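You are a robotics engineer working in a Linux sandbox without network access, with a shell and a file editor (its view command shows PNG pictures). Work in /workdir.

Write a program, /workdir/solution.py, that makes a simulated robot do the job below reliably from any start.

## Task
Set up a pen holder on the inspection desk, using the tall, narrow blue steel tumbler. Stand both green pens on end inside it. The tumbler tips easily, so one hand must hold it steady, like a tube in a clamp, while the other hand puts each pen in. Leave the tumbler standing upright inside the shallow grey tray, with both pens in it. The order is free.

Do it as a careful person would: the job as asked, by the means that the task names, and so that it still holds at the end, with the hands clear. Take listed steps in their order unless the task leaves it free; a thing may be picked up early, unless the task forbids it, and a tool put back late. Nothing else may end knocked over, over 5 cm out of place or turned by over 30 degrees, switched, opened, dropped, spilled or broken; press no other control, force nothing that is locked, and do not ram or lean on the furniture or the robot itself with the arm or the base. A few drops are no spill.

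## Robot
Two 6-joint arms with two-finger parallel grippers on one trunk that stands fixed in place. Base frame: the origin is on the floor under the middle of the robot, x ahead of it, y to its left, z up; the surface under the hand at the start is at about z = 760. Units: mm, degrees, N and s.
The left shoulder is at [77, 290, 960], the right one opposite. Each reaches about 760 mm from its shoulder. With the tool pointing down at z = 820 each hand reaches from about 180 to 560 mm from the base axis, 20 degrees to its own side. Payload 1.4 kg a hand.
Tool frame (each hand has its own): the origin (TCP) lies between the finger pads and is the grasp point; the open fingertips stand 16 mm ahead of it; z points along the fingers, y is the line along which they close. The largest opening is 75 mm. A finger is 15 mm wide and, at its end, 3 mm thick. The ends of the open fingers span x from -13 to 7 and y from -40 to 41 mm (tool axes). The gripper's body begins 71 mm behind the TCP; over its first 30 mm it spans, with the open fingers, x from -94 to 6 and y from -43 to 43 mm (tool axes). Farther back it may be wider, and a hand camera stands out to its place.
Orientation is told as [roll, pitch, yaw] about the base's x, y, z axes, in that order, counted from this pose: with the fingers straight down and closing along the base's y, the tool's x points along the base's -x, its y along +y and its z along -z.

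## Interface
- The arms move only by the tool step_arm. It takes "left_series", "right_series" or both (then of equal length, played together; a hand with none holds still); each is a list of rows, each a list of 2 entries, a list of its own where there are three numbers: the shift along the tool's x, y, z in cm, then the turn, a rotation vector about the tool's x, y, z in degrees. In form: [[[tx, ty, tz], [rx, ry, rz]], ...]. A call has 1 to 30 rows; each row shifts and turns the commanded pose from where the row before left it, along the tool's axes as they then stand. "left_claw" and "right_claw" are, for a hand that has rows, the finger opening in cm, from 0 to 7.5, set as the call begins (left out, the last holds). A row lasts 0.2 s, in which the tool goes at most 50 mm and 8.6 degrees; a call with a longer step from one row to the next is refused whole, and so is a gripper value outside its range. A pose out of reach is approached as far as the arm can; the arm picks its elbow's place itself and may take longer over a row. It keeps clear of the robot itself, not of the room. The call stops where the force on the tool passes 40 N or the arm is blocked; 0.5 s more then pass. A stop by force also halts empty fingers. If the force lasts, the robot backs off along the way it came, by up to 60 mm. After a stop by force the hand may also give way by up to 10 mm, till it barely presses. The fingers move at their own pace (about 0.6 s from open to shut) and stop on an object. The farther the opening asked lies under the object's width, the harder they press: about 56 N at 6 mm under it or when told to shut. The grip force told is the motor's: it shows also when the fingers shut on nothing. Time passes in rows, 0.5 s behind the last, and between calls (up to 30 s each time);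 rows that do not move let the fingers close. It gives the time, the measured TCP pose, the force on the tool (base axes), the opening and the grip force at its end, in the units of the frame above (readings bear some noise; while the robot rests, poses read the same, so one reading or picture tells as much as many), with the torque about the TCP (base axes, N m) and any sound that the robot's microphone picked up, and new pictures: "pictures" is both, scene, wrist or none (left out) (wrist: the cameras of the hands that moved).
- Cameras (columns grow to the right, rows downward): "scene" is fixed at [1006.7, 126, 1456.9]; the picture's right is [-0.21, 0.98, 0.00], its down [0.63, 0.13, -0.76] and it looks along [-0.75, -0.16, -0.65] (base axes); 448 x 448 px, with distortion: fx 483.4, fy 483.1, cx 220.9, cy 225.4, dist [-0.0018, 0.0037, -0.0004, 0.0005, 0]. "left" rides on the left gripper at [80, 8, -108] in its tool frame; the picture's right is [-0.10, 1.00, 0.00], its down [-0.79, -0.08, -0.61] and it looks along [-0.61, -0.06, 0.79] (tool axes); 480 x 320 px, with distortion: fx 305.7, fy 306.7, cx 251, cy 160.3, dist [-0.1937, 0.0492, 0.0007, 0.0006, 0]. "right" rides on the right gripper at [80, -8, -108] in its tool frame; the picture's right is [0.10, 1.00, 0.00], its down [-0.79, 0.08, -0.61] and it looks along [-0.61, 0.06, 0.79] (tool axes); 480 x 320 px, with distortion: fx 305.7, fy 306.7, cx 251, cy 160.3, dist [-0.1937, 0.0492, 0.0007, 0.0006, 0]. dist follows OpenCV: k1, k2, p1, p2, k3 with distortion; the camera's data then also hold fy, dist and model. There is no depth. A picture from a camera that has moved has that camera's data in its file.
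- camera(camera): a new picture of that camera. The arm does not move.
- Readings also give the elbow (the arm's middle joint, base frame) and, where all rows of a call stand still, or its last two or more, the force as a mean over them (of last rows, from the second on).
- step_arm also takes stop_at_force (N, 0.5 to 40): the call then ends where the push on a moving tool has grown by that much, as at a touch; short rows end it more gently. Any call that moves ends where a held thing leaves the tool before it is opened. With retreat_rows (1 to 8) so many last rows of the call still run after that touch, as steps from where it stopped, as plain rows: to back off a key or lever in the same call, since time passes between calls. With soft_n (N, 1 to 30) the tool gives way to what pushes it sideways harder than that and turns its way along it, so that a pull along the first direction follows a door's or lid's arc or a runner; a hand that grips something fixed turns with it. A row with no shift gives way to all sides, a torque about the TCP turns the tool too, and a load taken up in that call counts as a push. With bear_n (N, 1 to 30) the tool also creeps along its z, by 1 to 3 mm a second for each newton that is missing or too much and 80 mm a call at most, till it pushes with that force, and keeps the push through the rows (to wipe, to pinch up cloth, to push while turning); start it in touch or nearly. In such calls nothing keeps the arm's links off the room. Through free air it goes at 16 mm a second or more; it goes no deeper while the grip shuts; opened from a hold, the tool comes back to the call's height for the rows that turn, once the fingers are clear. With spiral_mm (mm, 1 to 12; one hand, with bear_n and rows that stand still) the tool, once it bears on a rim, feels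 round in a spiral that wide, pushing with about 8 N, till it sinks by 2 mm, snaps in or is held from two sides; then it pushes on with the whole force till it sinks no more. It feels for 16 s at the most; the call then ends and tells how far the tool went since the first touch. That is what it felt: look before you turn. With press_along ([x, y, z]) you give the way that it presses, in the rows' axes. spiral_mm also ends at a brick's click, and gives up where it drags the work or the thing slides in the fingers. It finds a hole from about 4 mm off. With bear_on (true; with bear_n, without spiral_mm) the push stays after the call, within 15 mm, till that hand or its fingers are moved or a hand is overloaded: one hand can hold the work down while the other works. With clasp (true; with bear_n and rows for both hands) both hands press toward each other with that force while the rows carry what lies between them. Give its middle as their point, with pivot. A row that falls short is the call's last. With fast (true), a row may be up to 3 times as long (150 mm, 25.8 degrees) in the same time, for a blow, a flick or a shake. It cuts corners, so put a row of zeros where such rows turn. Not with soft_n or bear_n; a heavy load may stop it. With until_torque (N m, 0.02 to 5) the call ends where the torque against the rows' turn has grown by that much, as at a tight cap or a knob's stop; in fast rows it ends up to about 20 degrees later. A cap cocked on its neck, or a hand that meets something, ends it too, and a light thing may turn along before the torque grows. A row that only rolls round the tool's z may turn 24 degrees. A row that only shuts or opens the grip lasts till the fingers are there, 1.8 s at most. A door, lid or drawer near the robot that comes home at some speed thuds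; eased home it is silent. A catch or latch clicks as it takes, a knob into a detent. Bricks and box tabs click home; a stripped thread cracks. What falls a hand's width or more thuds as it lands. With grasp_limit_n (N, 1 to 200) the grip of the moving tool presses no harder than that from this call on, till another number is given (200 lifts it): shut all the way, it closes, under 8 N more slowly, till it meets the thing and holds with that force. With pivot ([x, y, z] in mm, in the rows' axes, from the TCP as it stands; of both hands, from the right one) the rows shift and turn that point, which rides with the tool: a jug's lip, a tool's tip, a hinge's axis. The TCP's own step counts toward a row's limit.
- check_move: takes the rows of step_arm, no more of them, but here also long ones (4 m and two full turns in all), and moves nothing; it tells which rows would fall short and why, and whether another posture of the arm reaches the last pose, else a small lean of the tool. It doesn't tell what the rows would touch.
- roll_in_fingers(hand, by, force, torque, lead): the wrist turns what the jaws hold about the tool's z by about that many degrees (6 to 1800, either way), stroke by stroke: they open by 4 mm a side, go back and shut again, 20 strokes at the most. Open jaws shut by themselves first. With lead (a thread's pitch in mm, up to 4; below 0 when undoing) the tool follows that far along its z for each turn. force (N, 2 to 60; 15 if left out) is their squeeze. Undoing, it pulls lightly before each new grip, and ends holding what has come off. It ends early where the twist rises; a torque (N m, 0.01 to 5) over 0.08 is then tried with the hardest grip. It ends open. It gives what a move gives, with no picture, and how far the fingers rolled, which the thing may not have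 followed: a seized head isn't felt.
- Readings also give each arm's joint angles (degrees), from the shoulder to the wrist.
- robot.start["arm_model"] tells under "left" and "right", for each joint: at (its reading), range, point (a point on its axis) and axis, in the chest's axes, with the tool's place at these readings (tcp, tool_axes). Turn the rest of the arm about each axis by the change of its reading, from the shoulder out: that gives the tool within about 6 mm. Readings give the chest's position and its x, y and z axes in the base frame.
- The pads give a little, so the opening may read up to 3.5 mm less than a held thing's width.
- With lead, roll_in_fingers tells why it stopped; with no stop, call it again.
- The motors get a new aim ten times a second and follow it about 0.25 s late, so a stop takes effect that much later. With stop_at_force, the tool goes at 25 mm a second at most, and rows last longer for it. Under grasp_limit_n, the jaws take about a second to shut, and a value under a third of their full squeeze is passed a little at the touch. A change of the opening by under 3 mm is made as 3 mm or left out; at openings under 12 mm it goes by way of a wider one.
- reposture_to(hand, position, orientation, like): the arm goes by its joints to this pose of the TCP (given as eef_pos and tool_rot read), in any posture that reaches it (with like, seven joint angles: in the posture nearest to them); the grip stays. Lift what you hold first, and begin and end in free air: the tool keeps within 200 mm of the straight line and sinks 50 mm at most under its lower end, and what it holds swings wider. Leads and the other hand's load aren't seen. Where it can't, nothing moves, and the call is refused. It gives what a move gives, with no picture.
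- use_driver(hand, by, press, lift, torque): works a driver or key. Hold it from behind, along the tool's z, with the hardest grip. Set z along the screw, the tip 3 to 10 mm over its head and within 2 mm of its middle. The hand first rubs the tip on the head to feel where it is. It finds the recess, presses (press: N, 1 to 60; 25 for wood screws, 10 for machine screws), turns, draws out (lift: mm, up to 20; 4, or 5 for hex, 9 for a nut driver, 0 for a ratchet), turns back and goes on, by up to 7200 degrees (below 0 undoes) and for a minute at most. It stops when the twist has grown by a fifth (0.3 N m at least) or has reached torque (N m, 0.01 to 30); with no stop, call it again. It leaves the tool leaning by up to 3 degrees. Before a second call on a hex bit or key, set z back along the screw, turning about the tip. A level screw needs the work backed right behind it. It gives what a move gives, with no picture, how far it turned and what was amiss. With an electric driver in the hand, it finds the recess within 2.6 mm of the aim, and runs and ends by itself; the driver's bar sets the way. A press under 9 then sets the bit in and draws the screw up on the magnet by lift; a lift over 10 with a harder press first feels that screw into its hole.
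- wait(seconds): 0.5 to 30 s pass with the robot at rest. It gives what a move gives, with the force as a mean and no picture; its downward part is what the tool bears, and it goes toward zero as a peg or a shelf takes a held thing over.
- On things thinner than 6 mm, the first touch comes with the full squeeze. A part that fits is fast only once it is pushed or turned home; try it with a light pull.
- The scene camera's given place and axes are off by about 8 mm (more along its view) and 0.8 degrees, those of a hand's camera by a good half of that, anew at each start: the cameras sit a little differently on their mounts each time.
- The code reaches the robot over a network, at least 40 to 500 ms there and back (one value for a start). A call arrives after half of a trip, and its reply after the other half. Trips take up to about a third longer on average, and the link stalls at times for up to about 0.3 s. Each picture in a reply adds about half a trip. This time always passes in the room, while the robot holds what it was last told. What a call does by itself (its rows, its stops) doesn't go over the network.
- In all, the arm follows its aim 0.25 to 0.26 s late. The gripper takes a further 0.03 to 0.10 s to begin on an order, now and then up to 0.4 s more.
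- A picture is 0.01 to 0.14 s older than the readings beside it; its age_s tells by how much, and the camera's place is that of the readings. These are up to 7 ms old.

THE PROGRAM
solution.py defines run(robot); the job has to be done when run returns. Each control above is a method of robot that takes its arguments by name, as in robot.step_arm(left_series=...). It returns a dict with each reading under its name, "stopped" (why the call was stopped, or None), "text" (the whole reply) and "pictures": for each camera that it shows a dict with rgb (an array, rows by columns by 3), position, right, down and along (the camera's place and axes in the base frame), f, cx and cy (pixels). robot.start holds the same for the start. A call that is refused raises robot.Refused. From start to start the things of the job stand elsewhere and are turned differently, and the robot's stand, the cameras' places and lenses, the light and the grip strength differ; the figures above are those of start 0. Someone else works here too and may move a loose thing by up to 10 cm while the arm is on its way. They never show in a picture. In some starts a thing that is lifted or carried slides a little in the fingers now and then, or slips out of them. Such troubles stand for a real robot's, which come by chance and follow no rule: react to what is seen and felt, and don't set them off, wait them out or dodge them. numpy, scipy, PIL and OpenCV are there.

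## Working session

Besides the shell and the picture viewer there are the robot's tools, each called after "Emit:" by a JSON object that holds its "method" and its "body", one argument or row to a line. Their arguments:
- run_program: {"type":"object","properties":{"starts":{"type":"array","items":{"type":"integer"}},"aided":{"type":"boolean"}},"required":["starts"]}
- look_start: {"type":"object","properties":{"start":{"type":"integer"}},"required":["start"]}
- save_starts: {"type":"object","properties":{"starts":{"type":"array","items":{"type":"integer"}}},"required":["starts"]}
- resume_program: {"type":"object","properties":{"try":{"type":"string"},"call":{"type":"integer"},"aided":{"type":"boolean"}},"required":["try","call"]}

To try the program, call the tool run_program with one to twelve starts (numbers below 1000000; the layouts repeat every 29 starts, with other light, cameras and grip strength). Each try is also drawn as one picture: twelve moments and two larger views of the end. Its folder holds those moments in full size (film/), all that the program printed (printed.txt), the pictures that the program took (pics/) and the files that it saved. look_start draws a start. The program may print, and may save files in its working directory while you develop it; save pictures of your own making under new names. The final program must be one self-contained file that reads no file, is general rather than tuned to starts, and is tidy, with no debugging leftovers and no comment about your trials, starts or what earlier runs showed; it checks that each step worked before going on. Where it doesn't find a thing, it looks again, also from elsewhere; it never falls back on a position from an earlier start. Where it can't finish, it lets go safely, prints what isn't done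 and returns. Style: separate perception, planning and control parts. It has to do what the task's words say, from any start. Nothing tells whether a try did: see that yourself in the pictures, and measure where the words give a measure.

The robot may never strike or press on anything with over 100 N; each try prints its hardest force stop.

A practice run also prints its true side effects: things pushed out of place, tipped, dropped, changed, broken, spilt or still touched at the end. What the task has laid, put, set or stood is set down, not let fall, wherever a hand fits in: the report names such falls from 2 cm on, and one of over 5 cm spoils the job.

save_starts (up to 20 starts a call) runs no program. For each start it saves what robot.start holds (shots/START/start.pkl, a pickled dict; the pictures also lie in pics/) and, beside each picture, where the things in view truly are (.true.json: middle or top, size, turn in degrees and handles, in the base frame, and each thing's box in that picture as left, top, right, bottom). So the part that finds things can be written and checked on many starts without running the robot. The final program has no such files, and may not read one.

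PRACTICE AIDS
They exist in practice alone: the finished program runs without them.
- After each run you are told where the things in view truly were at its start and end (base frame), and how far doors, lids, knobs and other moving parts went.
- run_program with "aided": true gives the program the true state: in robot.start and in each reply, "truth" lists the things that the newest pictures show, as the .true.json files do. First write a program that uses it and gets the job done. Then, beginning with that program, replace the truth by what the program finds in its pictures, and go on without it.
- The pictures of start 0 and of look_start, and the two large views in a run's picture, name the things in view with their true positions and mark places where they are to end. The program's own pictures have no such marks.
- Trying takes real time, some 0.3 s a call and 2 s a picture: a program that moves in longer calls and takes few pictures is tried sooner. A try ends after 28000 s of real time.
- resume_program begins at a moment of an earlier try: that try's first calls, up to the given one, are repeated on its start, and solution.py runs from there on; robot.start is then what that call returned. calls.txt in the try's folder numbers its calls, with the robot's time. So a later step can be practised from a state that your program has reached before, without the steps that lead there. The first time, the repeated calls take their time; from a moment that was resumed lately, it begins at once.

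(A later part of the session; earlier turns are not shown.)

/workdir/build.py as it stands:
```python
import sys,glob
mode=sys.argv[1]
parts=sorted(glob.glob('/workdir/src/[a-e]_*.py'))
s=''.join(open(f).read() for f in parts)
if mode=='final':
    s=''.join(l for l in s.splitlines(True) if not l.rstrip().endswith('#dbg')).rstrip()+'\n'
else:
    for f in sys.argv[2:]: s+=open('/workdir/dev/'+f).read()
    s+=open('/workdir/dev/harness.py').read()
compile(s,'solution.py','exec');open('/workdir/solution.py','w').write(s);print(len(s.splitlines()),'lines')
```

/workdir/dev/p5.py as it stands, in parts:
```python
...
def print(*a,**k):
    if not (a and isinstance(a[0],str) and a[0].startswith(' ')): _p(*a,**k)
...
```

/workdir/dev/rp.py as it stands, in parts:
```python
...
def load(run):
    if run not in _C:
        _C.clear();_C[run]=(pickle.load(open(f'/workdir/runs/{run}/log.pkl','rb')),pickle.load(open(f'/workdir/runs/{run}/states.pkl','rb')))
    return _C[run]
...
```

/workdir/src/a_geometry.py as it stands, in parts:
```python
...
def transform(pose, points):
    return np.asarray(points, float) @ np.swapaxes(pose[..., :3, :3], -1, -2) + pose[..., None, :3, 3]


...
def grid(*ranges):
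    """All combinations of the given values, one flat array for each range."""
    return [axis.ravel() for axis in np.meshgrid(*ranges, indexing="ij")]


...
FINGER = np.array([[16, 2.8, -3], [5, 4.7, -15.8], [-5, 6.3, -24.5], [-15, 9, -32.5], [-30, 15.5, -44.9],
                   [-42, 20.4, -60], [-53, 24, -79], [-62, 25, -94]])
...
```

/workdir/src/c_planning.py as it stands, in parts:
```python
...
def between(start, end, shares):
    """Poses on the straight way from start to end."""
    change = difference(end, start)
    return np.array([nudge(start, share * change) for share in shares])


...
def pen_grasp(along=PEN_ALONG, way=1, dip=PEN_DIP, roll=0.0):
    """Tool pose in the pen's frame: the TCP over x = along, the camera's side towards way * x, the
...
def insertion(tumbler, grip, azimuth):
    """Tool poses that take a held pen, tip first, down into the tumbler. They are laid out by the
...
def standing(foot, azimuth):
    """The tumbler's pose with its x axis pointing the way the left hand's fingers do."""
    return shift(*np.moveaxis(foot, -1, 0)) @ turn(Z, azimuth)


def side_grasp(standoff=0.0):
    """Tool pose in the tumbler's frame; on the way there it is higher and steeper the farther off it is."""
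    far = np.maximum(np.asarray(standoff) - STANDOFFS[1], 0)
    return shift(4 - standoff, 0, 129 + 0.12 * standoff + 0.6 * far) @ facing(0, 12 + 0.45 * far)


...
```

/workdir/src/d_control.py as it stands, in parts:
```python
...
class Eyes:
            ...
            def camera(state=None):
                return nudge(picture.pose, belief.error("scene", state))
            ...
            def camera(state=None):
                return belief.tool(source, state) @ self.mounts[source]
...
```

Emit:
{"method": "run_program", "body": {
  "starts": [10,1,21,2],
  "aided": true
}}

```text
start 10: the program ran to its end; ended at 218 s after 140 calls; force stops 0; side effects: none; picture: runs/009_start10/film.png
truly, at the start (base frame, mm): steel tumbler middle [429.0, 4.0, 850.0], turned -140.0 degrees; pen middle [458.0, -338.0, 765.0], turned 67.0 degrees; flask top [429.0, 4.0, 768.0], turned -140.0 degrees; pen middle [312.0, -186.0, 765.0], turned 123.0 degrees; sample tray top [365.0, 286.0, 768.0], turned -147.0 degrees; sample tray middle [365.0, 286.0, 780.0], turned -147.0 degrees; head route card middle [560.0, -150.0, 760.0], turned -87.0 degrees; cord route card middle [560.0, 180.0, 760.0], turned -90.0 degrees; ink pad middle [600.0, 0.0, 768.0], turned -90.0 degrees; QC PASS stamp middle [560.0, 330.0, 799.0], turned -90.0 degrees; qc desk right drawer middle [494.0, -248.0, 604.0], slid to 0.0 (shut 0.0, open 427.0); carbon brush middle [680.0, -260.0, 767.0], turned -93.0 degrees; rocker switch middle [690.0, -180.0, 774.0], turned -102.0 degrees; ball bearing middle [700.0, -130.0, 764.0], turned -111.0 degrees; grey rag middle [632.0, -475.0, 773.0], its own corners [[604.0, -383.0, 761.0], [666.0, -465.0, 762.0], [652.0, -588.0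, 764.0], [543.0, -483.0, 762.0]], 38% lying open; carbon brush middle [720.0, -270.0, 767.0], turned -84.0 degrees
truly, at the end (base frame, mm): steel tumbler middle [372.0, 289.0, 858.0], turned -99.0 degrees; pen middle [367.0, 295.0, 844.0], turned -53.0 degrees; sample tray middle [365.0, 286.0, 780.0], turned -147.0 degrees; QC PASS stamp middle [560.0, 330.0, 799.0], turned -90.0 degrees; grey rag middle [632.0, -475.0, 773.0], its own corners [[604.0, -383.0, 761.0], [666.0, -465.0, 762.0], [652.0, -588.0, 764.0], [543.0, -483.0, 762.0]], 38% lying open; inspection form middle [630.0, 480.0, 760.0], its own corners [[521.0, 548.0, 760.0], [529.0, 401.0, 761.0], [739.0, 411.0, 760.0], [731.0, 559.0, 760.0]], 100% lying open; cord route card middle [560.0, 180.0, 760.0], turned -90.0 degrees; head route card middle [560.0, -150.0, 760.0], turned -87.0 degrees; carbon brush middle [680.0, -260.0, 767.0], turned -93.0 degrees; carbon brush middle [720.0, -270.0, 767.0], turned -84.0 degrees
truly, parts that move: qc desk right drawer slides from 0 (shut) to 427 (open) mm: 0 at the start, 0 to 0 on the way, 0 at the end
[75] Setback: stopped in row 6 (right hand): the held thing left the tool; the commanded pose is now the measured one.
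[140] Done: both pens stand in the tumbler, and the tumbler stands in the tray.
[140] cpu 11

start 1: the program ran to its end; ended at 294 s after 178 calls; force stops 0; side effects: none; picture: runs/009_start1/film.png
truly, at the start (base frame, mm): steel tumbler middle [351.0, 95.0, 850.0], turned 67.0 degrees; pen middle [294.0, -161.0, 765.0], turned -143.0 degrees; flask top [351.0, 95.0, 768.0], turned 67.0 degrees; pen middle [426.0, -55.0, 765.0], turned 95.0 degrees; sample tray top [370.0, 371.0, 768.0], turned -11.0 degrees; sample tray middle [370.0, 371.0, 780.0], turned -11.0 degrees; head route card middle [560.0, -50.0, 760.0], turned -87.0 degrees; cord route card middle [560.0, 280.0, 760.0], turned -90.0 degrees; QC PASS stamp middle [560.0, 430.0, 799.0], turned -90.0 degrees; ink pad middle [600.0, 100.0, 768.0], turned -90.0 degrees; qc desk right drawer middle [494.0, -147.0, 604.0], slid to 0.0 (shut 0.0, open 427.0)
truly, at the end (base frame, mm): steel tumbler middle [374.0, 384.0, 858.0], turned -2.0 degrees; flask top [374.0, 384.0, 776.0], turned -2.0 degrees; sample tray top [373.0, 378.0, 768.0], turned -11.0 degrees; sample tray middle [373.0, 378.0, 780.0], turned -11.0 degrees; cord route card middle [560.0, 280.0, 760.0], turned -90.0 degrees; grey rag middle [632.0, -375.0, 773.0], its own corners [[604.0, -283.0, 761.0], [666.0, -365.0, 762.0], [652.0, -488.0, 764.0], [543.0, -383.0, 762.0]], 38% lying open; inspection form middle [630.0, 580.0, 760.0], its own corners [[521.0, 648.0, 760.0], [529.0, 501.0, 761.0], [739.0, 512.0, 760.0], [731.0, 659.0, 760.0]], 100% lying open; qc desk left drawer middle [494.0, 388.0, 604.0], slid to 0.0 (shut 0.0, open 427.0); ink pad middle [600.0, 100.0, 768.0], turned -90.0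 degrees
truly, parts that move: qc desk right drawer slides from 0 (shut) to 427 (open) mm: 0 at the start, 0 to 0 on the way, 0 at the end; qc desk left drawer slides from 0 (shut) to 427 (open) mm: 0 at the start, 0 to 0 on the way, 0 at the end
[25] Setback: the pen is not where it was.
[42] Setback: stopped in row 6 (right hand): the held thing left the tool; the commanded pose is now the measured one.
[136] Setback: stopped in row 7 (left hand): the held thing left the tool; the commanded pose is now the measured one.
[178] Done: both pens stand in the tumbler, and the tumbler stands in the tray.
[178] cpu 15

start 21: the program ran to its end; ended at 248 s after 161 calls; force stops 0; side effects: none; picture: runs/009_start21/film.png
truly, at the start (base frame, mm): steel tumbler middle [498.0, -100.0, 850.0], turned -161.0 degrees; pen middle [601.0, -345.0, 765.0], turned 84.0 degrees; flask top [498.0, -100.0, 768.0], turned -161.0 degrees; pen middle [590.0, -89.0, 765.0], turned 79.0 degrees; sample tray top [524.0, 271.0, 768.0], turned -81.0 degrees; sample tray middle [524.0, 271.0, 780.0], turned -81.0 degrees
truly, at the end (base frame, mm): steel tumbler middle [520.0, 267.0, 858.0], turned -69.0 degrees; flask top [520.0, 267.0, 776.0], turned -69.0 degrees; sample tray top [524.0, 271.0, 768.0], turned -81.0 degrees; sample tray middle [524.0, 271.0, 780.0], turned -81.0 degrees; QC PASS stamp middle [760.0, 330.0, 799.0], turned -90.0 degrees
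truly, parts that move: qc desk right drawer slides from 0 (shut) to 427 (open) mm: 0 at the start, 0 to 0 on the way, 0 at the end; qc desk left drawer slides from 0 (shut) to 427 (open) mm: 0 at the start, 0 to 0 on the way, 0 at the end
[161] Done: both pens stand in the tumbler, and the tumbler stands in the tray.
[161] cpu 20

start 2: the program ran to its end; ended at 333 s after 217 calls; force stops 0; side effects: none; picture: runs/009_start2/film.png
truly, at the start (base frame, mm): steel tumbler middle [563.0, 13.0, 850.0], turned 32.0 degrees; pen middle [558.0, -119.0, 765.0], turned -84.0 degrees; pen middle [434.0, -45.0, 765.0], turned 59.0 degrees; sample tray top [490.0, 198.0, 768.0], turned 92.0 degrees; sample tray middle [490.0, 198.0, 780.0], turned 92.0 degrees
truly, at the end (base frame, mm): steel tumbler middle [497.0, 193.0, 858.0], turned 68.0 degrees; pen middle [495.0, 186.0, 842.0], turned -21.0 degrees; pen middle [490.0, 197.0, 843.0], turned -41.0 degrees; sample tray middle [490.0, 198.0, 780.0], turned 92.0 degrees; cord route card middle [660.0, 280.0, 760.0], turned -90.0 degrees; grey rag middle [732.0, -375.0, 773.0], its own corners [[704.0, -283.0, 761.0], [766.0, -365.0, 762.0], [752.0, -488.0, 764.0], [643.0, -383.0, 762.0]], 38% lying open
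truly, parts that move: qc desk right drawer slides from 0 (shut) to 427 (open) mm: 0 at the start, 0 to 0 on the way, 0 at the end
[102] Setback: the pen is not where it was.
[106] Setback: no pen is within reach.
[110] Setback: no pen is within reach.
[114] Setback: no pen is within reach.
[118] Setback: no pen is within reach.
[122] Setback: no pen is within reach.
[126] Setback: no pen is within reach.
[130] Setback: no pen is within reach.
[134] Setback: no pen is within reach.
[217] Done: both pens stand in the tumbler, and the tumbler stands in the tray.
[217] cpu 24
```

```bash
cd /workdir && grep -v "settle\|fuse\|gone\|pointing" runs/009_start1/trace.txt | cut -c1-200 | awk '/^    #12[5-9] /{f=1} f' | head -90
```

```text
    #125 r n7  t 202.4 [345.3, 88.8, 995.6] F [-0.3, -0.6, -3.2] w 18.0 0.1 
    #126 r n21 {'right_claw': 3.6} t 207.5 [387.2, -379.6, 1037.8] F [4.1, -0.7, 1.2] w 36.0 0.0 
    #127 camera scene ('mbler', 351, 94, 850, 67, 0) ('pen', 342, 88, 834, -58, 70) (' tray', 370, 371, 780, -11, 0)
    #128 l n4  t 209.7 [349.8, 92.6, 896.8] F [-1.1, -0.1, -0.7] w 66.7 47.2 
    #129 l n3  t 211.1 [352.3, 92.0, 898.8] F [-0.1, -0.2, -1.8] w 66.7 46.9 
    #130 l n3  t 212.6 [355.7, 90.9, 903.8] F [1.0, -0.2, -2.3] w 66.7 46.4 
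    #131 l n13  t 216.0 [367.7, 216.8, 916.8] F [1.4, -0.7, 1.3] w 65.0 49.6 
    #132 l n4  t 217.6 [366.8, 218.0, 916.1] F [1.6, -1.2, 0.6] w 65.0 49.3 
    #133 l n3  t 219.0 [367.1, 218.4, 915.8] F [0.7, -1.4, 1.6] w 65.0 49.3 
    #134 camera scene ('mbler', 361, 213, 853, 82, 6) ('pen', 356, 208, 837, -66, 74) (' tray', 370, 371, 780, -11, 0)
      carried ['tray'] [369.6 218.8 790.2] 2.4997259834417664
    #135 camera scene ('mbler', 361, 213, 853, 82, 6) ('pen', 356, 208, 837, -66, 74) (' tray', 370, 371, 780, -11, 0)
      carried ['tumbler', 'tray'] [368.4 200.3 774.1] 6.24955326613501
    #136 l n7  t 223.0 [353.7, 213.2, 950.3] F [0.2, 1.0, 0.7] w 0.0 38.4 {'stopped': 'stopped in row 7 (left hand): the held thing left the tool; the commanded pose is now the measured one'}
Setback: stopped in row 7 (left hand): the held thing left the tool; the commanded pose is now the measured one.
    #137 r n2  t 224.2 [386.8, -379.4, 1037.4] F [0.06, 0.08, 0.1] w 36.0 0.1 
    #138 r n3  t 225.7 [386.8, -379.4, 1037.4] F [0.27, 0.19, -0.22] w 36.0 0.1 
    #139 l n4 {'left_claw': 7.5} t 227.9 [353.7, 213.3, 950.2] F [-0.01, 0.39, 0.16] w 75.1 0.0 
    #140 l n11  t 230.9 [305.6, 264.7, 960.5] F [-0.2, -3.1, -1.3] w 75.1 0.2 
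    #141 camera scene ('mbler', 343, 270, 850, -26, 0) ('pen', 333, 273, 833, -105, 76) (' tray', 373, 378, 780, -11, 0)
      adopt tray [372.5 371.7 760. ]
    #142 camera scene ('mbler', 343, 270, 850, -26, 0) ('pen', 333, 273, 833, -105, 76) (' tray', 373, 378, 780, -11, 0)
    #143 l n13 {'left_claw': 7.5} t 236.0 [264.5, 335.7, 982.6] F [-1.9, -0.1, -2.3] w 75.1 0.0 
    #144 camera left ('mbler', 343, 270, 850, -26, 0) ('pen', 333, 273, 833, -105, 76) (' tray', 373, 378, 780, -11, 0)
    #145 l n8 {'left_claw': 7.5} t 239.6 [271.1, 357.1, 939.8] F [1.9, 2.7, 2.1] w 75.1 0.1 
    #146 camera left ('mbler', 343, 270, 850, -26, 0) ('pen', 333, 273, 833, -105, 76) (' tray', 373, 378, 780, -11, 0)
    #147 l n8  t 242.5 [309.5, 316.2, 895.2] F [0.1, 1.5, 0.6] w 75.1 0.1 
    #148 l n3  t 243.9 [310.2, 311.8, 894.2] F [0.2, 1.5, -1.0] w 75.1 0.0 
    #149 camera left ('mbler', 343, 270, 850, -26, 0) ('pen', 333, 273, 833, -105, 76) (' tray', 373, 378, 780, -11, 0)
    #150 l n4  t 246.1 [327.4, 290.0, 892.6] F [1.0, 2.8, -0.3] w 75.1 0.1 
    #151 l n3  t 247.5 [324.9, 288.5, 890.3] F [-0.4, 0.5, -1.9] w 75.1 0.0 
    #152 l n3  t 248.9 [324.1, 288.6, 889.6] F [0.5, -0.7, -1.2] w 75.1 0.0 
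    #153 l n3  t 250.3 [328.3, 291.7, 892.6] F [0.2, 1.9, 0.0] w 75.1 0.0 
    #154 camera left ('mbler', 343, 270, 850, -26, 0) ('pen', 333, 273, 833, -105, 76) (' tray', 373, 378, 780, -11, 0)
    #155 l n3  t 252.3 [326.3, 290.4, 891.6] F [0.6, 2.3, -1.1] w 75.1 0.1 
    #156 camera left ('mbler', 343, 270, 850, -26, 0) ('pen', 333, 273, 833, -105, 76) (' tray', 373, 378, 780, -11, 0)
    #157 l n7  t 255.0 [348.6, 265.8, 887.5] F [-0.1, 3.0, 1.5] w 75.1 0.0 
    #158 camera left ('mbler', 343, 270, 850, -26, 0) ('pen', 333, 273, 833, -105, 76) (' tray', 373, 378, 780, -11, 0)
    #159 l n6 {'grasp_limit_n': 12, 'left_claw': 0.0} t 258.1 [347.3, 265.3, 885.8] F [-0.79, 1.76, 1.34] w 66.4 15.2 
    #160 l n2 {'grasp_limit_n': 200, 'left_claw': 0.0} t 259.9 [347.4, 265.2, 885.8] F [-1.02, 2.29, 2.41] w 66.4 49.0 
    #161 camera scene ('mbler', 344, 270, 850, -26, 0) ('pen', 334, 273, 833, -105, 76) (' tray', 373, 378, 780, -11, 0)
    #162 l n7  t 262.7 [341.9, 263.7, 932.0] F [-0.5, 0.0, -5.6] w 66.4 48.9 
    #163 l n4  t 264.3 [349.1, 267.2, 943.5] F [-0.4, 0.5, -1.4] w 66.4 49.4 
    #164 l n12  t 267.5 [372.8, 369.6, 946.9] F [-1.4, -1.8, -0.8] w 66.4 49.0 
    #165 l n3  t 268.9 [373.5, 375.0, 943.8] F [-0.3, -1.7, -1.3] w 66.4 48.7 
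    #166 camera scene ('mbler', 368, 377, 908, -2, 0) ('pen', 357, 375, 891, -81, 76) (' tray', 373, 378, 780, -11, 0)
      carried ['tumbler', 'tray'] [372.7 369.1 820.2] 0.7750058050943023
    #167 l n6  t 271.6 [374.5, 378.6, 903.5] F [-0.1, 1.6, 0.6] w 66.4 49.0 
    #168 l n3  t 273.0 [373.3, 377.1, 899.7] F [-1.4, 0.3, -0.4] w 66.4 49.1 
    #169 l n7 {'bear_n': 3} t 275.2 [377.1, 379.0, 893.6] F [-0.75, 0.42, 3.4] w 66.4 48.7 
    #170 l n7 {'bear_n': 3} t 277.5 [378.2, 378.8, 893.6] F [-1.4, 0.29, 5.12] w 66.4 48.8 
      touched 2.8878177951847874
    #171 l n4 {'left_claw': 7.5} t 279.7 [378.2, 379.1, 893.7] F [-0.18, 0.0, -0.19] w 75.1 0.1 
    #172 l n11  t 282.7 [312.2, 405.7, 900.1] F [1.6, -0.7, -3.0] w 75.1 0.0 
    #173 l n15 {'left_claw': 3.6} t 286.7 [374.6, 390.7, 1025.4] F [-3.7, 0.0, -3.2] w 36.0 0.1 
    #174 camera scene ('mbler', 374, 384, 858, -2, 0) ('pen', 365, 383, 841, -83, 75) (' tray', 373, 378, 780, -11, 0)
    #175 l n8 {'left_claw': 7.5} t 290.1 [233.6, 296.8, 1014.0] F [2.6, 1.2, 1.8] w 75.1 0.2 
    #176 camera left ('mbler', 374, 384, 858, -2, 0) ('pen', 365, 383, 841, -83, 75) (' tray', 373, 378, 780, -11, 0)
    #177 camera scene ('mbler', 374, 384, 858, -2, 0) ('pen', 365, 383, 841, -83, 75) (' tray', 373, 378, 780, -11, 0)
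    #178 l n8 {'left_claw': 3.6} t 294.2 [368.1, 388.7, 1021.7] F [-3.3, -1.9, -2.2] w 36.0 0.1 
Done: both pens stand in the tumbler, and the tumbler stands in the tray.
cpu 15
```

View /workdir/runs/009_start1/film.png

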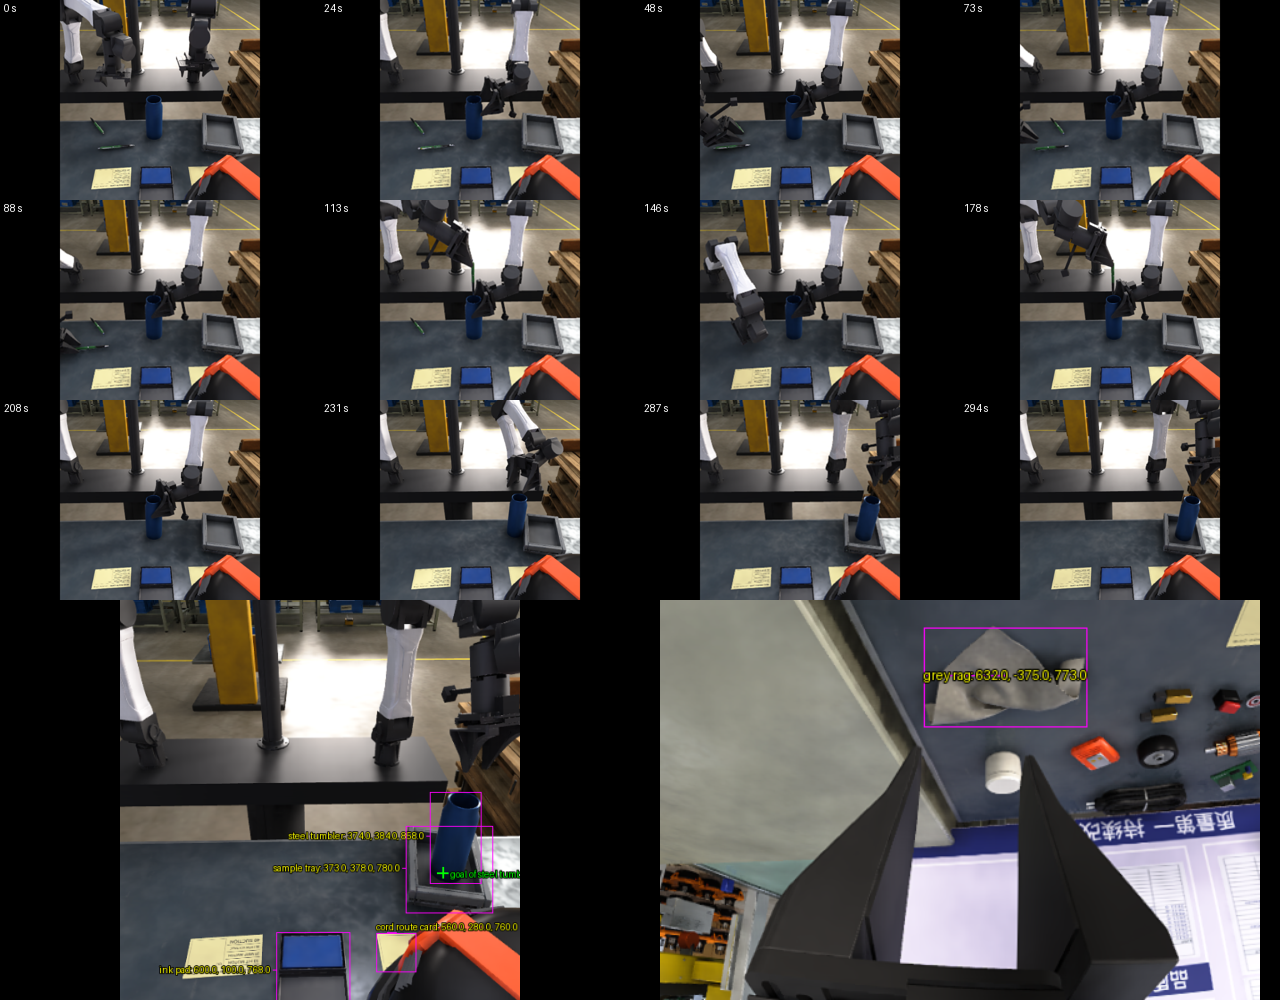

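```bash
cd /workdir && sed -n '128,142p' runs/009_start1/calls.txt | cut -c1-160; cat > solution.py <<'EOF'
def run(robot):
    def show(r):
        print(r['t'],r['left_eef_pos'],r['left_tool_rot'],r['left_grip_width'],r['left_finger_force'],[(t['name'],t['centre'],t['tilt']) for t in r.get('truth',[]) if t['name'] in('pen','steel tumbler','sample tray') and 'centre' in t])
    print(robot.start['text'][-600:])
    show(robot.camera(camera='scene'));show(robot.camera(camera='left'))
    robot.wait(seconds=2)
    show(robot.camera(camera='scene'))
    robot.step_arm(left_series=[[[0,0,0],[0,0,0]]]*4,left_claw=7.5)
    show(robot.camera(camera='scene'));show(robot.camera(camera='left'))
EOF
```

```text
128 209.7 s step_arm
129 211.1 s step_arm
130 212.6 s step_arm
131 216.0 s step_arm
132 217.6 s step_arm
133 219.0 s step_arm
134 219.3 s camera
135 219.9 s camera
136 223.0 s step_arm
137 224.2 s step_arm
138 225.7 s step_arm
139 227.9 s step_arm
140 230.9 s step_arm
141 231.2 s camera
142 232.3 s camera
```

Emit:
{"method": "resume_program", "body": {
  "try": "009_start1",
  "call": 136,
  "aided": true
}}

```text
start 1: the program crashed; ended at 224 s after 1 calls; force stops 0; side effects: none; picture: runs/010_start1/film.png
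truly, at the start (base frame, mm): steel tumbler middle [351.0, 95.0, 850.0], turned 67.0 degrees; pen middle [294.0, -161.0, 765.0], turned -143.0 degrees; flask top [351.0, 95.0, 768.0], turned 67.0 degrees; pen middle [426.0, -55.0, 765.0], turned 95.0 degrees; sample tray top [370.0, 371.0, 768.0], turned -11.0 degrees; sample tray middle [370.0, 371.0, 780.0], turned -11.0 degrees; head route card middle [560.0, -50.0, 760.0], turned -87.0 degrees; cord route card middle [560.0, 280.0, 760.0], turned -90.0 degrees; QC PASS stamp middle [560.0, 430.0, 799.0], turned -90.0 degrees; ink pad middle [600.0, 100.0, 768.0], turned -90.0 degrees; qc desk right drawer middle [494.0, -147.0, 604.0], slid to 0.0 (shut 0.0, open 427.0)
truly, at the end (base frame, mm): steel tumbler middle [343.0, 270.0, 850.0], turned -26.0 degrees; pen middle [333.0, 273.0, 833.0], turned -105.0 degrees; flask top [343.0, 270.0, 768.0], turned -26.0 degrees; pen middle [345.0, 273.0, 833.0], turned 142.0 degrees; sample tray top [373.0, 378.0, 768.0], turned -11.0 degrees; sample tray middle [373.0, 378.0, 780.0], turned -11.0 degrees; cord route card middle [560.0, 280.0, 760.0], turned -90.0 degrees; ink pad middle [600.0, 100.0, 768.0], turned -90.0 degrees; QC PASS stamp middle [560.0, 430.0, 799.0], turned -90.0 degrees; grey rag middle [632.0, -375.0, 773.0], its own corners [[604.0, -283.0, 761.0], [666.0, -365.0, 762.0], [652.0, -488.0, 764.0], [543.0, -383.0, 762.0]], 38% lying open; head route card middle [560.0, -50.0, 760.0], turned -87.0 degrees
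truly, parts that move: qc desk right drawer slides from 0 (shut) to 427 (open) mm: 0 at the start, 0 to 0 on the way, 0 at the end; qc desk left drawer slides from 0 (shut) to 427 (open) mm: 0 at the start, 0 to 0 on the way, 0 at the end
6, -25.7]
left_elbow: [-21.9, 289.1, 1202.9]
right_eef_pos: [386.8, -379.2, 1037.2]
right_tool_rot: [5.5, -26.7, -18.0]
right_wrist_force: [-0.6, -0.1, 0.3]
right_torque: [-0.01, 0.0, -0.03]
right_grip_width: 36.0
right_finger_force: 0.0
right_joint angles: [-16.1, -0.2, 0.0, 93.2, 60.1, 85.4, 1.7]
right_elbow: [77.9, -305.0, 1224.1]
left joints allow a turn about the tool's z of: [90.0, -150.0]
chest position: [0.0, -0.1, 959.9]
chest axes: [[1.0, 0.0, 0.0], [0.0, 1.0, 0.0], [0.0, 0.0, 1.0]]
stopped in row 7 (left hand): the held thing left the tool; the commanded pose is now the measured one
Traceback (most recent call last):
  File "solution.py", line 5, in run
    show(robot.camera(camera='scene'));show(robot.camera(camera='left'))
    ~~~~^^^^^^^^^^^^^^^^^^^^^^^^^^^^^^
  File "solution.py", line 3, in show
    print(r['t'],r['left_eef_pos'],r['left_tool_rot'],r['left_grip_width'],r['left_finger_force'],[(t['name'],t['centre'],t['tilt']) for t in r.get('truth',[]) if t['name'] in('pen','steel tumbler','sample tray') and 'centre' in t])
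          ~^^^^^
KeyError: 't'
```

```bash
cd /workdir && python3 - <<'EOF'
import pickle
L=pickle.load(open('runs/009_start1/log.pkl','rb'))
import numpy as np
np.set_printoptions(precision=2,suppress=True)
print(np.array(L[136][1]['left_series']).reshape(-1,6))
rows=L[136][1]['left_series']
open('solution.py','w').write('''rows=%r
def run(robot):
    def show(r):
        print([(t['name'][-5:],t['centre'],t['tilt']) for t in r.get('truth',[]) if t['name'] in('steel tumbler',) and 'centre' in t])
    show(robot.camera(camera='left'))
    for row in rows:
        r=robot.step_arm(left_series=[row],pictures='both');print(r['t'],r['left_eef_pos'],r['left_grip_width'],r['left_finger_force'],r['stopped'],end=' ');show(r)
        if r['stopped']: break
'''%rows)
EOF
```

```text
[[-0.46 -0.17 -0.09 -0.09  0.1   0.61]
 [-0.92 -0.33 -0.18 -0.19  0.2   1.23]
 [-0.92 -0.32 -0.18 -0.19  0.21  1.23]
 [-0.93 -0.3  -0.19 -0.19  0.21  1.23]
 [-0.93 -0.28 -0.19 -0.19  0.21  1.23]
 [-0.47 -0.13 -0.1  -0.09  0.1   0.62]
 [ 0.    0.    0.   -0.    0.   -0.  ]]
```

Emit:
{"method": "resume_program", "body": {
  "try": "009_start1",
  "call": 135,
  "aided": true
}}

```text
start 1: the program ran to its end; ended at 230 s after 8 calls; force stops 0; side effects: flask is still touched; picture: runs/011_start1/film.png
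truly, at the start (base frame, mm): steel tumbler middle [351.0, 95.0, 850.0], turned 67.0 degrees; pen middle [294.0, -161.0, 765.0], turned -143.0 degrees; flask top [351.0, 95.0, 768.0], turned 67.0 degrees; pen middle [426.0, -55.0, 765.0], turned 95.0 degrees; sample tray top [370.0, 371.0, 768.0], turned -11.0 degrees; sample tray middle [370.0, 371.0, 780.0], turned -11.0 degrees; head route card middle [560.0, -50.0, 760.0], turned -87.0 degrees; cord route card middle [560.0, 280.0, 760.0], turned -90.0 degrees; QC PASS stamp middle [560.0, 430.0, 799.0], turned -90.0 degrees; ink pad middle [600.0, 100.0, 768.0], turned -90.0 degrees; qc desk right drawer middle [494.0, -147.0, 604.0], slid to 0.0 (shut 0.0, open 427.0)
truly, at the end (base frame, mm): steel tumbler middle [334.0, 225.0, 856.0], turned 88.0 degrees; flask top [334.0, 227.0, 774.0], turned 88.0 degrees; sample tray top [370.0, 371.0, 768.0], turned -11.0 degrees; sample tray middle [370.0, 371.0, 780.0], turned -11.0 degrees; cord route card middle [560.0, 280.0, 760.0], turned -90.0 degrees; ink pad middle [600.0, 100.0, 768.0], turned -90.0 degrees; grey rag middle [632.0, -375.0, 773.0], its own corners [[604.0, -283.0, 761.0], [666.0, -365.0, 762.0], [652.0, -488.0, 764.0], [543.0, -383.0, 762.0]], 38% lying open; head route card middle [560.0, -50.0, 760.0], turned -87.0 degrees
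truly, parts that move: qc desk right drawer slides from 0 (shut) to 427 (open) mm: 0 at the start, 0 to 0 on the way, 0 at the end; qc desk left drawer slides from 0 (shut) to 427 (open) mm: 0 at the start, 0 to 0 on the way, 0 at the end
[('mbler', [361.0, 213.0, 853.0], 6)]
221.6 [366.0, 219.9, 915.9] 65.0 49.2 None [('mbler', [359.0, 216.0, 853.0], 5)]
222.9 [361.1, 221.5, 916.3] 65.0 49.4 None [('mbler', [354.0, 221.0, 853.0], 5)]
224.2 [354.4, 219.7, 917.2] 65.0 49.1 None [('mbler', [345.0, 221.0, 853.0], 6)]
225.6 [351.2, 215.6, 925.9] 65.8 0.0 None [('mbler', [338.0, 219.0, 852.0], 3)]
226.9 [344.5, 214.0, 927.7] 56.0 47.7 None [('mbler', [334.0, 225.0, 851.0], 1)]
228.2 [343.8, 213.3, 932.4] 56.0 47.7 None [('mbler', [334.0, 225.0, 856.0], 2)]
229.5 [343.8, 213.3, 932.5] 56.0 47.7 None [('mbler', [334.0, 225.0, 856.0], 2)]
```

```bash
cd /workdir && python3 build.py dev && cat dev/g4.py && grep -v "settle\|fuse\|gone\|pointing" runs/009_start2/trace.txt | cut -c1-200 | awk '/^    #9[0-9] /{f=1} f' | head -24;  grep -n "peek\|relay\|pick\|workpl" runs/009_*/trace.txt | cut -c1-150
```

```text
1841 lines
exec(open('/workdir/dev/lib.py').read())
arms={h:Arm(h,[0,0,960]) for h in HANDS}
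PARK=np.array([-15,0,95,60,90,0.])
print(position(arms['right'].tool(PARK)))
def layout(s):
    tr=truth(s);f=lambda t,z:shift(*t['centre'][:2],z)@turn(Z,t['yaw'])
    T=[f(t,DESK) for t in tr if t['name']=='steel tumbler'][0];tray=[f(t,DESK) for t in tr if t['name']=='sample tray'][0]
    pens={PENS[i]:f(t,765)@shift(-20.5) for i,t in enumerate([t for t in tr if t['name']=='pen'])}
    return T,tray,pens
def band_of(T,tray,pens):
    ax=np.concatenate([transform(p,Pen.AXIS) for p in pens.values()]);mid=np.array([position(p@shift(20)) for p in pens.values()])
    return Band(min(T[0,3]-30,tray[0,3]-60,mid[:,0].min()-15),max(T[0,3]+34,ax[:,0].max()+5,transform(tray,Tray.rectangle(Tray.OUTER)[0])[:,0].max()),min(mid[:,1].min(),T[1,3])-130)
def sim(T,tray,pens,tag):
    t0=time.time();o=[tag]
    R=Room(arms,{h:np.zeros(6) for h in HANDS},{'left':Posture(np.array([30.7,15.1,89.7,75.1,89.6,30.7]),75),'right':Posture(PARK,36)},T,tray,pens,band_of(T,tray,pens))
    pl=plan_clamp(R)
    if pl is None: return print(o,'NO CLAMP')
    az=pl.choice[0];v=plan_view(R,'left',position(T)+[0,0,100],WIDE,(30,40,50),az+np.arange(-30,31,10))
    o.append(f'clamp {az:.0f} {pl.score:.0f} view {v is not None}')
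    R=R.holding('left',pl.joints[-1],CLAMPED);S=standing(position(T),az);w0=rate_work(R)
    g=plan_workplace(R,S)
    if g is not None:
        o.append(f'move {position(T)[:2]}->{position(g)[:2]} {heading(g):.0f} (was {w0:.0f})');S=g;R=R._replace(tumbler=g).holding('left',arms['left'].joints(g@side_grasp()),CLAMPED)
    ins=plan_insertion(R,inv(pen_grasp()));o.append('NO INSERT' if ins is None else f'ins {ins.choice[0]:.0f} {ins.score:.0f}')
    while R.pens:
        ps={n:plan_pick(R,n) for n in R.pens};ps={n:p for n,p in ps.items() if p and p.score>-20}
        if ps: n=max(ps,key=lambda n:ps[n].score);o.append(f'pick {ps[n].score:.0f}');R=R.without(n);continue
        ps={n:plan_relay(R,n) for n in R.pens};ps={n:p for n,p in ps.items() if p}
        if not ps: o.append('NO RELAY');break
        n=max(ps,key=lambda n:ps[n].score);p=ps[n];d=difference(p.choice[1],R.pens[n]);o.append(f'relay {p.score:.0f} {norm(d[:3]):.0f}mm {d[5]:.0f}deg')
        R=R._replace(pens={**R.pens,n:p.choice[1]});q=plan_pick(R,n);o.append(f'pick {q.score:.0f}');R=R.without(n)
    d=plan_delivery(R,S);o.append('NO DELIVERY' if d is None else f'deliver {d.choice[0][0,3]:.0f} {heading(tray@d.choice[0]):.0f} {d.score:.0f}')
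    print(' | '.join(o),f'{time.time()-t0:.1f}s')
if __name__=='__main__':
    for s in range(29): sim(*layout(s),str(s))
    #90 r n3  t 142.7 [529.0, 46.7, 976.8] F [-5.6, -3.4, -2.0] w 11.9 21.6 
    #91 camera right ('mbler', 532, 39, 850, -23, 0) ('pen', 558, -119, 765, -84, 0) ('pen', 532, 38, 908, -127, 81) (' tray', 490, 198, 780, 92, 0)
    #92 r n4  t 144.5 [526.3, 47.4, 960.5] F [-7.3, -4.6, -1.8] w 11.9 21.0 
    #93 r n3  t 145.7 [529.0, 48.1, 966.7] F [1.0, 1.8, -1.7] w 11.9 21.3 
    #94 r n3  t 147.0 [526.6, 48.3, 962.1] F [2.1, 2.4, 1.2] w 11.9 21.3 
    #95 r n5  t 148.7 [526.3, 47.6, 943.4] F [4.5, 2.9, 1.2] w 11.9 21.3 
      home [ 0.1  0.3  1.3  0.5 -0.4 -0. ]
    #96 camera right ('mbler', 532, 39, 850, -23, 0) ('pen', 558, -119, 765, -84, 0) ('pen', 528, 38, 875, -128, 80) (' tray', 490, 198, 780, 92, 0)
    #97 r n4 {'right_claw': 1.8} t 150.6 [527.7, 48.9, 944.1] F [5.81, 4.15, 1.56] w 17.8 0.1 
    #98 r n7  t 152.6 [526.5, 48.8, 1019.3] F [-6.5, -3.8, -4.1] w 17.8 0.0 
    #99 camera scene ('mbler', 532, 39, 850, -23, 0) ('pen', 558, -119, 765, -84, 0) ('pen', 534, 46, 835, -128, 74) (' tray', 490, 198, 780, 92, 0)
  relay pen 2 -29.90066304247015 [ 553.6 -100.1  765.4] [ 466.2 -194.7  765. ] -59.99999999999999
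    #100 r n26 {'right_claw': 3.6} t 159.1 [553.5, -112.1, 840.3] F [2.8, 1.2, -0.2] w 35.9 0.0 
    #101 r n3  t 160.4 [560.5, -111.4, 840.2] F [-6.9, -1.0, 0.2] w 35.9 0.1 
    #102 camera right ('mbler', 532, 39, 850, -23, 0) ('pen', 607, -55, 766, -84, 54) (' tray', 490, 198, 780, 92, 0)
Setback: the pen is not where it was.
    #103 r n2  t 161.8 [560.6, -111.4, 840.2] F [-6.61, -1.35, -0.05] w 35.9 0.0 
    #104 r n3  t 163.2 [560.6, -111.4, 840.2] F [-6.44, -1.35, 0.13] w 35.9 0.0 
    #105 camera scene ('mbler', 532, 39, 850, -23, 0) ('pen', 607, -55, 766, -84, 54) (' tray', 490, 198, 780, 92, 0)
      adopt pen 2 [603.2 -35.  765. ]
    #106 camera scene ('mbler', 532, 39, 850, -23, 0) ('pen', 607, -55, 766, -84, 54) (' tray', 490, 198, 780, 92, 0)
Setback: no pen is within reach.
    #107 r n2  t 165.7 [560.7, -111.4, 840.2] F [-5.98, -0.85, 0.23] w 35.9 0.0 
    #108 r n3  t 167.0 [560.7, -111.4, 840.2] F [-6.04, -1.13, 0.18] w 35.9 0.0 
runs/009_start1/trace.txt:72:  pick pen 2 -6.9502984439651305 [422.1 -75.6 765.7] 94.49217546746662
runs/009_start1/trace.txt:108:  pick pen 2 -5.9249468959667 [ 418.1 -170.9  765. ] 93.96813443606925
runs/009_start1/trace.txt:164:  pick pen 2 -6.01069174304526 [ 423.8 -172.6  765. ] 96.20884495434841
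runs/009_start1/trace.txt:266:  pick pen 1 -17.503183918025442 [ 307.1 -148.5  764.7] -143.22839967494883
runs/009_start10/trace.txt:80:  pick pen 2 -6.0132717583889255 [ 445.4 -361.9  765.1] 66.18612124145987
runs/009_start10/trace.txt:179:  pick pen 1 -6.562828334220358 [ 320.5 -208.7  765.3] 122.1911965778253
runs/009_start10/trace.txt:226:  pick pen 1 -6.5535774558774715 [ 317.3 -209.4  765. ] 121.92965040710976
runs/009_start2/trace.txt:75:  workplace [526.6  40.  760. ] -75.0
runs/009_start2/trace.txt:131:  relay pen 1 -28.1633498707469 [423.8 -65.4 765. ] [ 457.3 -111.7  765. ] 100.0
runs/009_start2/trace.txt:187:  pick pen 1 -6.387584408965017 [ 460.8 -114.1  765. ] 100.52025072278677
runs/009_start2/trace.txt:293:  relay pen 2 -29.90066304247015 [ 553.6 -100.1  765.4] [ 466.2 -194.7  765. ] -59.99999999999999
runs/009_start2/trace.txt:419:  relay pen 2 -66.29430517245551 [603.1 -35.2 765. ] [ 457.3 -231.7  765. ] 100.0
runs/009_start2/trace.txt:471:  pick pen 2 -6.576384535419899 [ 458.9 -230.5  765. ] 99.21674430803648
runs/009_start21/trace.txt:82:  pick pen 1 -15.740161916804771 [ 576.6 -109.8  765.5] 78.1445951376306
runs/009_start21/trace.txt:180:  peek 86 -37.00595571836718
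runs/009_start21/trace.txt:191:  relay pen 2 -29.65955811022892 [ 590.4 -363.6  765.1] [ 546.2 -373.8  765. ] 59.99999999999999
runs/009_start21/trace.txt:246:  pick pen 2 -6.803769832662592 [ 551.6 -374.1  765. ] 60.40689391275478
```

```bash
cd /workdir && grep -A3 "in hand\|camera" runs/009_start1/trace.txt | grep -B1 -A0 "in hand" | grep -v "^--" | grep -v "fuse" | cut -c1-170 | head -30; grep -B3 -A12 "left the tool'" runs/009_start10/trace.txt | grep -v "settle\|fuse\|gone\|pointing" | cut -c1-200
```

```text
      in hand right True [-0.4 -1.   0.2  0.4 -0.9 -0.6] [352.6  -8.4 920.1] -25 [  3.3  -1.5 -99.9]
      in hand scene True [-2.6 -0.9  1.6  0.4  1.3 -0.6] [352.2  -6.2 921.9] -64 [  2.9  -6.  -99.8]
      in hand right True [-1.8 -0.9  1.7  0.4  1.4 -0.5] [ 349.2   93.1 1031.6] 170 [  -0.1    0.  -100. ]
      in hand scene True [-1.9 -0.9  1.5  0.4  1.4 -0.5] [ 348.5   93.  1032.5] 98 [  -0.     0.1 -100. ]
      in hand right True [-1.3 -0.9  1.3  0.4  1.5 -0.5] [352.4  94.5 988.9] -21 [   0.6   -0.2 -100. ]
      in hand scene True [-1.6 -0.9  1.5  0.3  0.3 -0.5] [352.2  95.3 989.2] 66 [   0.8    1.8 -100. ]
      in hand right True [ 3.3 -1.5 -0.4  0.   7.2 -0.1] [361.6  -3.3 922.9] -76 [   0.7   -2.9 -100. ]
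      in hand scene True [ 1.7 -1.5 -0.2 -0.   6.6  0. ] [361.   -2.6 924.7] -81 [   0.3   -2.3 -100. ]
      in hand right True [ 0.8 -1.8  2.2  0.4  6.  -0.6] [ 350.6   96.6 1033.9] 44 [   1.3    1.3 -100. ]
      in hand scene True [ 2.6 -1.9 -0.4  0.4  6.8 -0.6] [ 352.1   91.5 1033.1] -4 [   1.6   -0.1 -100. ]
      in hand right True [ 2.1 -2.1  0.9  0.6  6.1 -1. ] [352.   93.8 984.7] 35 [   1.3    0.9 -100. ]
      in hand scene True [ 2.6 -2.1  0.1  0.6  7.  -1. ] [352.2  92.4 984.5] -24 [   1.5   -0.7 -100. ]
```

```bash
cd /workdir && cat > /tmp/t.py <<'EOF'
exec(open('/workdir/dev/g5.py').read().split("if __name__")[0])
from scipy.spatial import cKDTree
def dense(op):
    P=[]
    for z in np.arange(16,-62.1,-2):
        th,sl=(np.interp(-z,-FINGER[:,0],FINGER[:,k]) for k in(1,2))
        for x in np.linspace(6.5,sl,int((6.5-sl)/2)+2):
            for y in np.linspace(0,th,4):
                P+=[[x,op/2+y,z],[x,-op/2-y,z]]
    x,y,z=grid(np.arange(-94,7,3),np.arange(-62,63,3),[-62,-71,-85,-100]);b=np.c_[x,y,z];b=b[(b[:,2]<-70)]
    return np.r_[P,b]
DL,DR=dense(66),dense(18)
for prm in ((129,12,4),(113,19,4),(116,17,4),(118,16,2)):
    CLAMP_HEIGHT,CLAMP_DIP,CLAMP_DEPTH=prm
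    tree=cKDTree(transform(standing(np.zeros(3),0)@side_grasp(),DL));o=[]
    for rel in (180,165,150,135,120,105,90):
        st=insertion(np.eye(4),inv(pen_grasp()),rel)
        o.append(min(tree.query(transform(p,DR))[0].min() for p in between(st.entered,st.home,np.linspace(0,1,6))))
    print(prm,np.array(o))
EOF
python3 /tmp/t.py; SET="CLAMP_HEIGHT,CLAMP_DIP,CLAMP_DEPTH=113,19,4" python3 dev/g5.py "[0]" v | cut -c1-170
```

```text
(129, 12, 4) [19.5 17.2 16.1 14.8  7.   0.5  0.2]
(113, 19, 4) [16.9 15.3 12.1  8.6  6.6  0.2  0.2]
(116, 17, 4) [19.  17.2 15.5 11.9  9.4  1.1  0.4]
(118, 16, 2) [20.  18.3 17.3 15.5 11.   1.4  0.4]
0.0  | clamp -85 -11 | relay -25 | pick -6 ins 85 -11 | relay -28 | pick -7 ins 85 -11 | deliver 0 -50 -7 | 2s
1.0  | clamp -85 -12 | pick -7 ins 95 -10 | relay -23 | pick -6 ins 95 -10 | deliver 0 -30 -10 | 1s
2.0  | clamp -75 -15 | relay -28 | pick -6 ins 55 -21 | relay -34 | pick -6 ins 55 -21 | deliver 0 15 -7 | 1s
3.0  | clamp -75 -13 | relay -24 | pick -7 ins 55 -18 | relay -40 | pick -7 ins 55 -18 | deliver 0 -20 -7 | 1s
4.0  | clamp -85 -11 | pick -17 ins 100 -8 | relay -21 | pick -6 ins 95 -10 | deliver 0 -40 -10 | 1s
5.0  | clamp -85 -14 | pick -9 ins 60 -17 | relay -22 | pick -6 ins 60 -17 | deliver 0 -75 -7 | 1s
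6.0  | clamp -85 -14 | relay -22 | pick -6 ins 90 -10 | relay -27 | pick -7 ins 90 -10 | deliver 0 -75 -7 | 2s
7.0  | clamp -85 -14 | pick -13 ins 75 -10 | relay -22 | pick -6 ins 75 -13 | deliver 0 -70 -6 | 1s
8.0  | clamp -85 -11 | relay -23 | pick -6 ins 75 -13 | relay -24 | pick -6 ins 75 -13 | deliver 0 -35 -7 | 2s
9.0  | clamp -85 -11 | relay -22 | pick -7 ins 85 -11 | relay -30 | pick -6 ins 85 -11 | deliver 0 -35 -9 | 1s
10.0  | clamp -85 -11 | pick -6 ins 85 -11 | pick -7 ins 85 -11 | deliver 0 -55 -7 | 0s
11.0  | clamp -65 -13 | relay -21 | pick -6 ins 85 -16 | relay -25 | pick -7 ins 85 -16 | deliver 0 -35 -9 | 2s
12.0  | clamp -85 -12 | pick -6 ins 95 -10 | relay -31 | pick -6 ins 95 -10 | deliver 0 -30 -7 | 0s
13.0  | clamp -70 -13 | relay -27 | pick -6 ins 60 -18 | relay -34 | pick -7 ins 60 -18 | deliver 0 -45 -7 | 1s
14.0  | clamp -85 -11 | pick -11 ins 90 -8 | relay -23 | pick -6 ins 90 -10 | deliver 0 -55 -10 | 1s
15.0  | clamp -85 -11 | relay -21 | pick -6 ins 85 -11 | relay -41 | pick -6 ins 85 -11 | deliver 0 -20 -7 | 1s
16.0  | clamp -85 -11 | move [442.5 -80. ] -105 | pick -8 ins 70 -10 | relay -23 | pick -7 ins 70 -10 | deliver 0 30 -10 | 3s
17.0  | clamp -85 -11 | pick -8 ins 75 -13 | relay -26 | pick -7 ins 75 -13 | deliver 0 -75 -7 | 1s
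18.0  | clamp -85 -11 | relay -28 | pick -7 ins 75 -13 | relay -47 | pick -8 ins 75 -13 | deliver 0 -40 -8 | 1s
19.0  | clamp -85 -14 | relay -21 | pick -6 ins 80 -12 | relay -32 | pick -7 ins 80 -12 | deliver 0 -50 -7 | 2s
20.0  | clamp -60 -13 | move [561. -20.] -90 | relay -22 | pick -7 ins 55 -17 | relay -36 | pick -6 ins 55 -17 | deliver 0 -75 -7 | 2s
21.0  | clamp -85 -11 | pick -15 ins 70 -13 | relay -32 | pick -7 ins 70 -13 | deliver 0 15 -8 | 1s
22.0  | clamp -85 -11 | relay -24 | pick -6 ins 80 -12 | relay -29 | pick -7 ins 80 -12 | deliver 0 30 -8 | 1s
23.0  | clamp -85 -11 | pick -9 ins 75 -13 | relay -32 | pick -8 ins 75 -13 | deliver 0 -25 -8 | 0s
24.0  | clamp -85 -11 | relay -22 | pick -6 ins 85 -11 | relay -31 | pick -7 ins 85 -11 | deliver 0 -20 -7 | 1s
25.0  | clamp -85 -11 | relay -23 | pick -7 ins 85 -11 | relay -24 | pick -7 ins 85 -11 | deliver 0 -45 -10 | 1s
26.0  | clamp -95 -13 | pick -7 ins 80 -11 | relay -23 | pick -6 ins 80 -11 | deliver 0 -55 -7 | 1s
27.0  | clamp -85 -14 | pick -6 ins 75 -14 | relay -23 | pick -6 ins 75 -14 | deliver 0 40 -9 | 1s
28.0  | clamp -85 -15 | relay -23 | pick -6 ins 50 -19 | relay -25 | pick -7 ins 50 -19 | deliver 0 -35 -9 | 1s
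29 cases; fails 0 moves 2 relays 44 clamp [-11. -14. -15.] ins [-12. -18. -21.] deliver [ -7. -10. -10.] relay [-24.5 -34.  -47. ]
```

```bash
cd /workdir && sed -i 's/^CLAMP_HEIGHT, CLAMP_DIP, CLAMP_DEPTH = .*/CLAMP_HEIGHT, CLAMP_DIP, CLAMP_DEPTH = 115.0, 18.0, 3.0/' src/c_planning.py && export OMP_NUM_THREADS=1 OPENBLAS_NUM_THREADS=1 && time python3 dev/g5.py "range(0,13)" | cut -c1-220
```

```text
2.3 P[ 622.6 -110.8]-93 | clamp -75 -15 | relay -28 | move [543.5 -80. ] -75 | pick -6 ins 60 -14 | NO PEN
2.11 P[621.9 -64.7]-111 | clamp -75 -15 | relay -28 | pick -6 ins 55 -20 | move [458.7 -80. ] -90 | NO PEN
13.9 T[ 630.3 -186.2] | NO CLAMP
13.11 T[ 635.6 -169.2] | NO CLAMP
15.1 P[518.   44.3]-58 | clamp -85 -10 | relay -21 | pick -6 ins 85 -10 | NO PEN
15.6 P[568.7  36.3]-71 | clamp -85 -10 | relay -21 | pick -6 ins 85 -10 | NO PEN
15.7 P[473.2  31. ]-65 | clamp -85 -10 | relay -21 | pick -6 ins 85 -10 | NO PEN
18.7 P[ 603.3 -169.6]-89 | clamp -85 -10 | relay -28 | pick -7 ins 75 -12 | NO PEN
18.9 P[601.4 -40.7]-81 | clamp -85 -10 | relay -28 | pick -7 ins 75 -12 | NO PEN
21.5 P[ 638.2 -161.7]109 | clamp -85 -10 | relay -32 | pick -7 ins 70 -12 | NO PEN
377 cases; fails 10 moves 37 relays 547 clamp [-11. -15. -19.] ins [-11. -16. -28.] deliver [ -8. -10. -11.] relay [-25. -37. -68.]
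real	3m19.663s
user	6m20.655s
sys	0m14.100s
```

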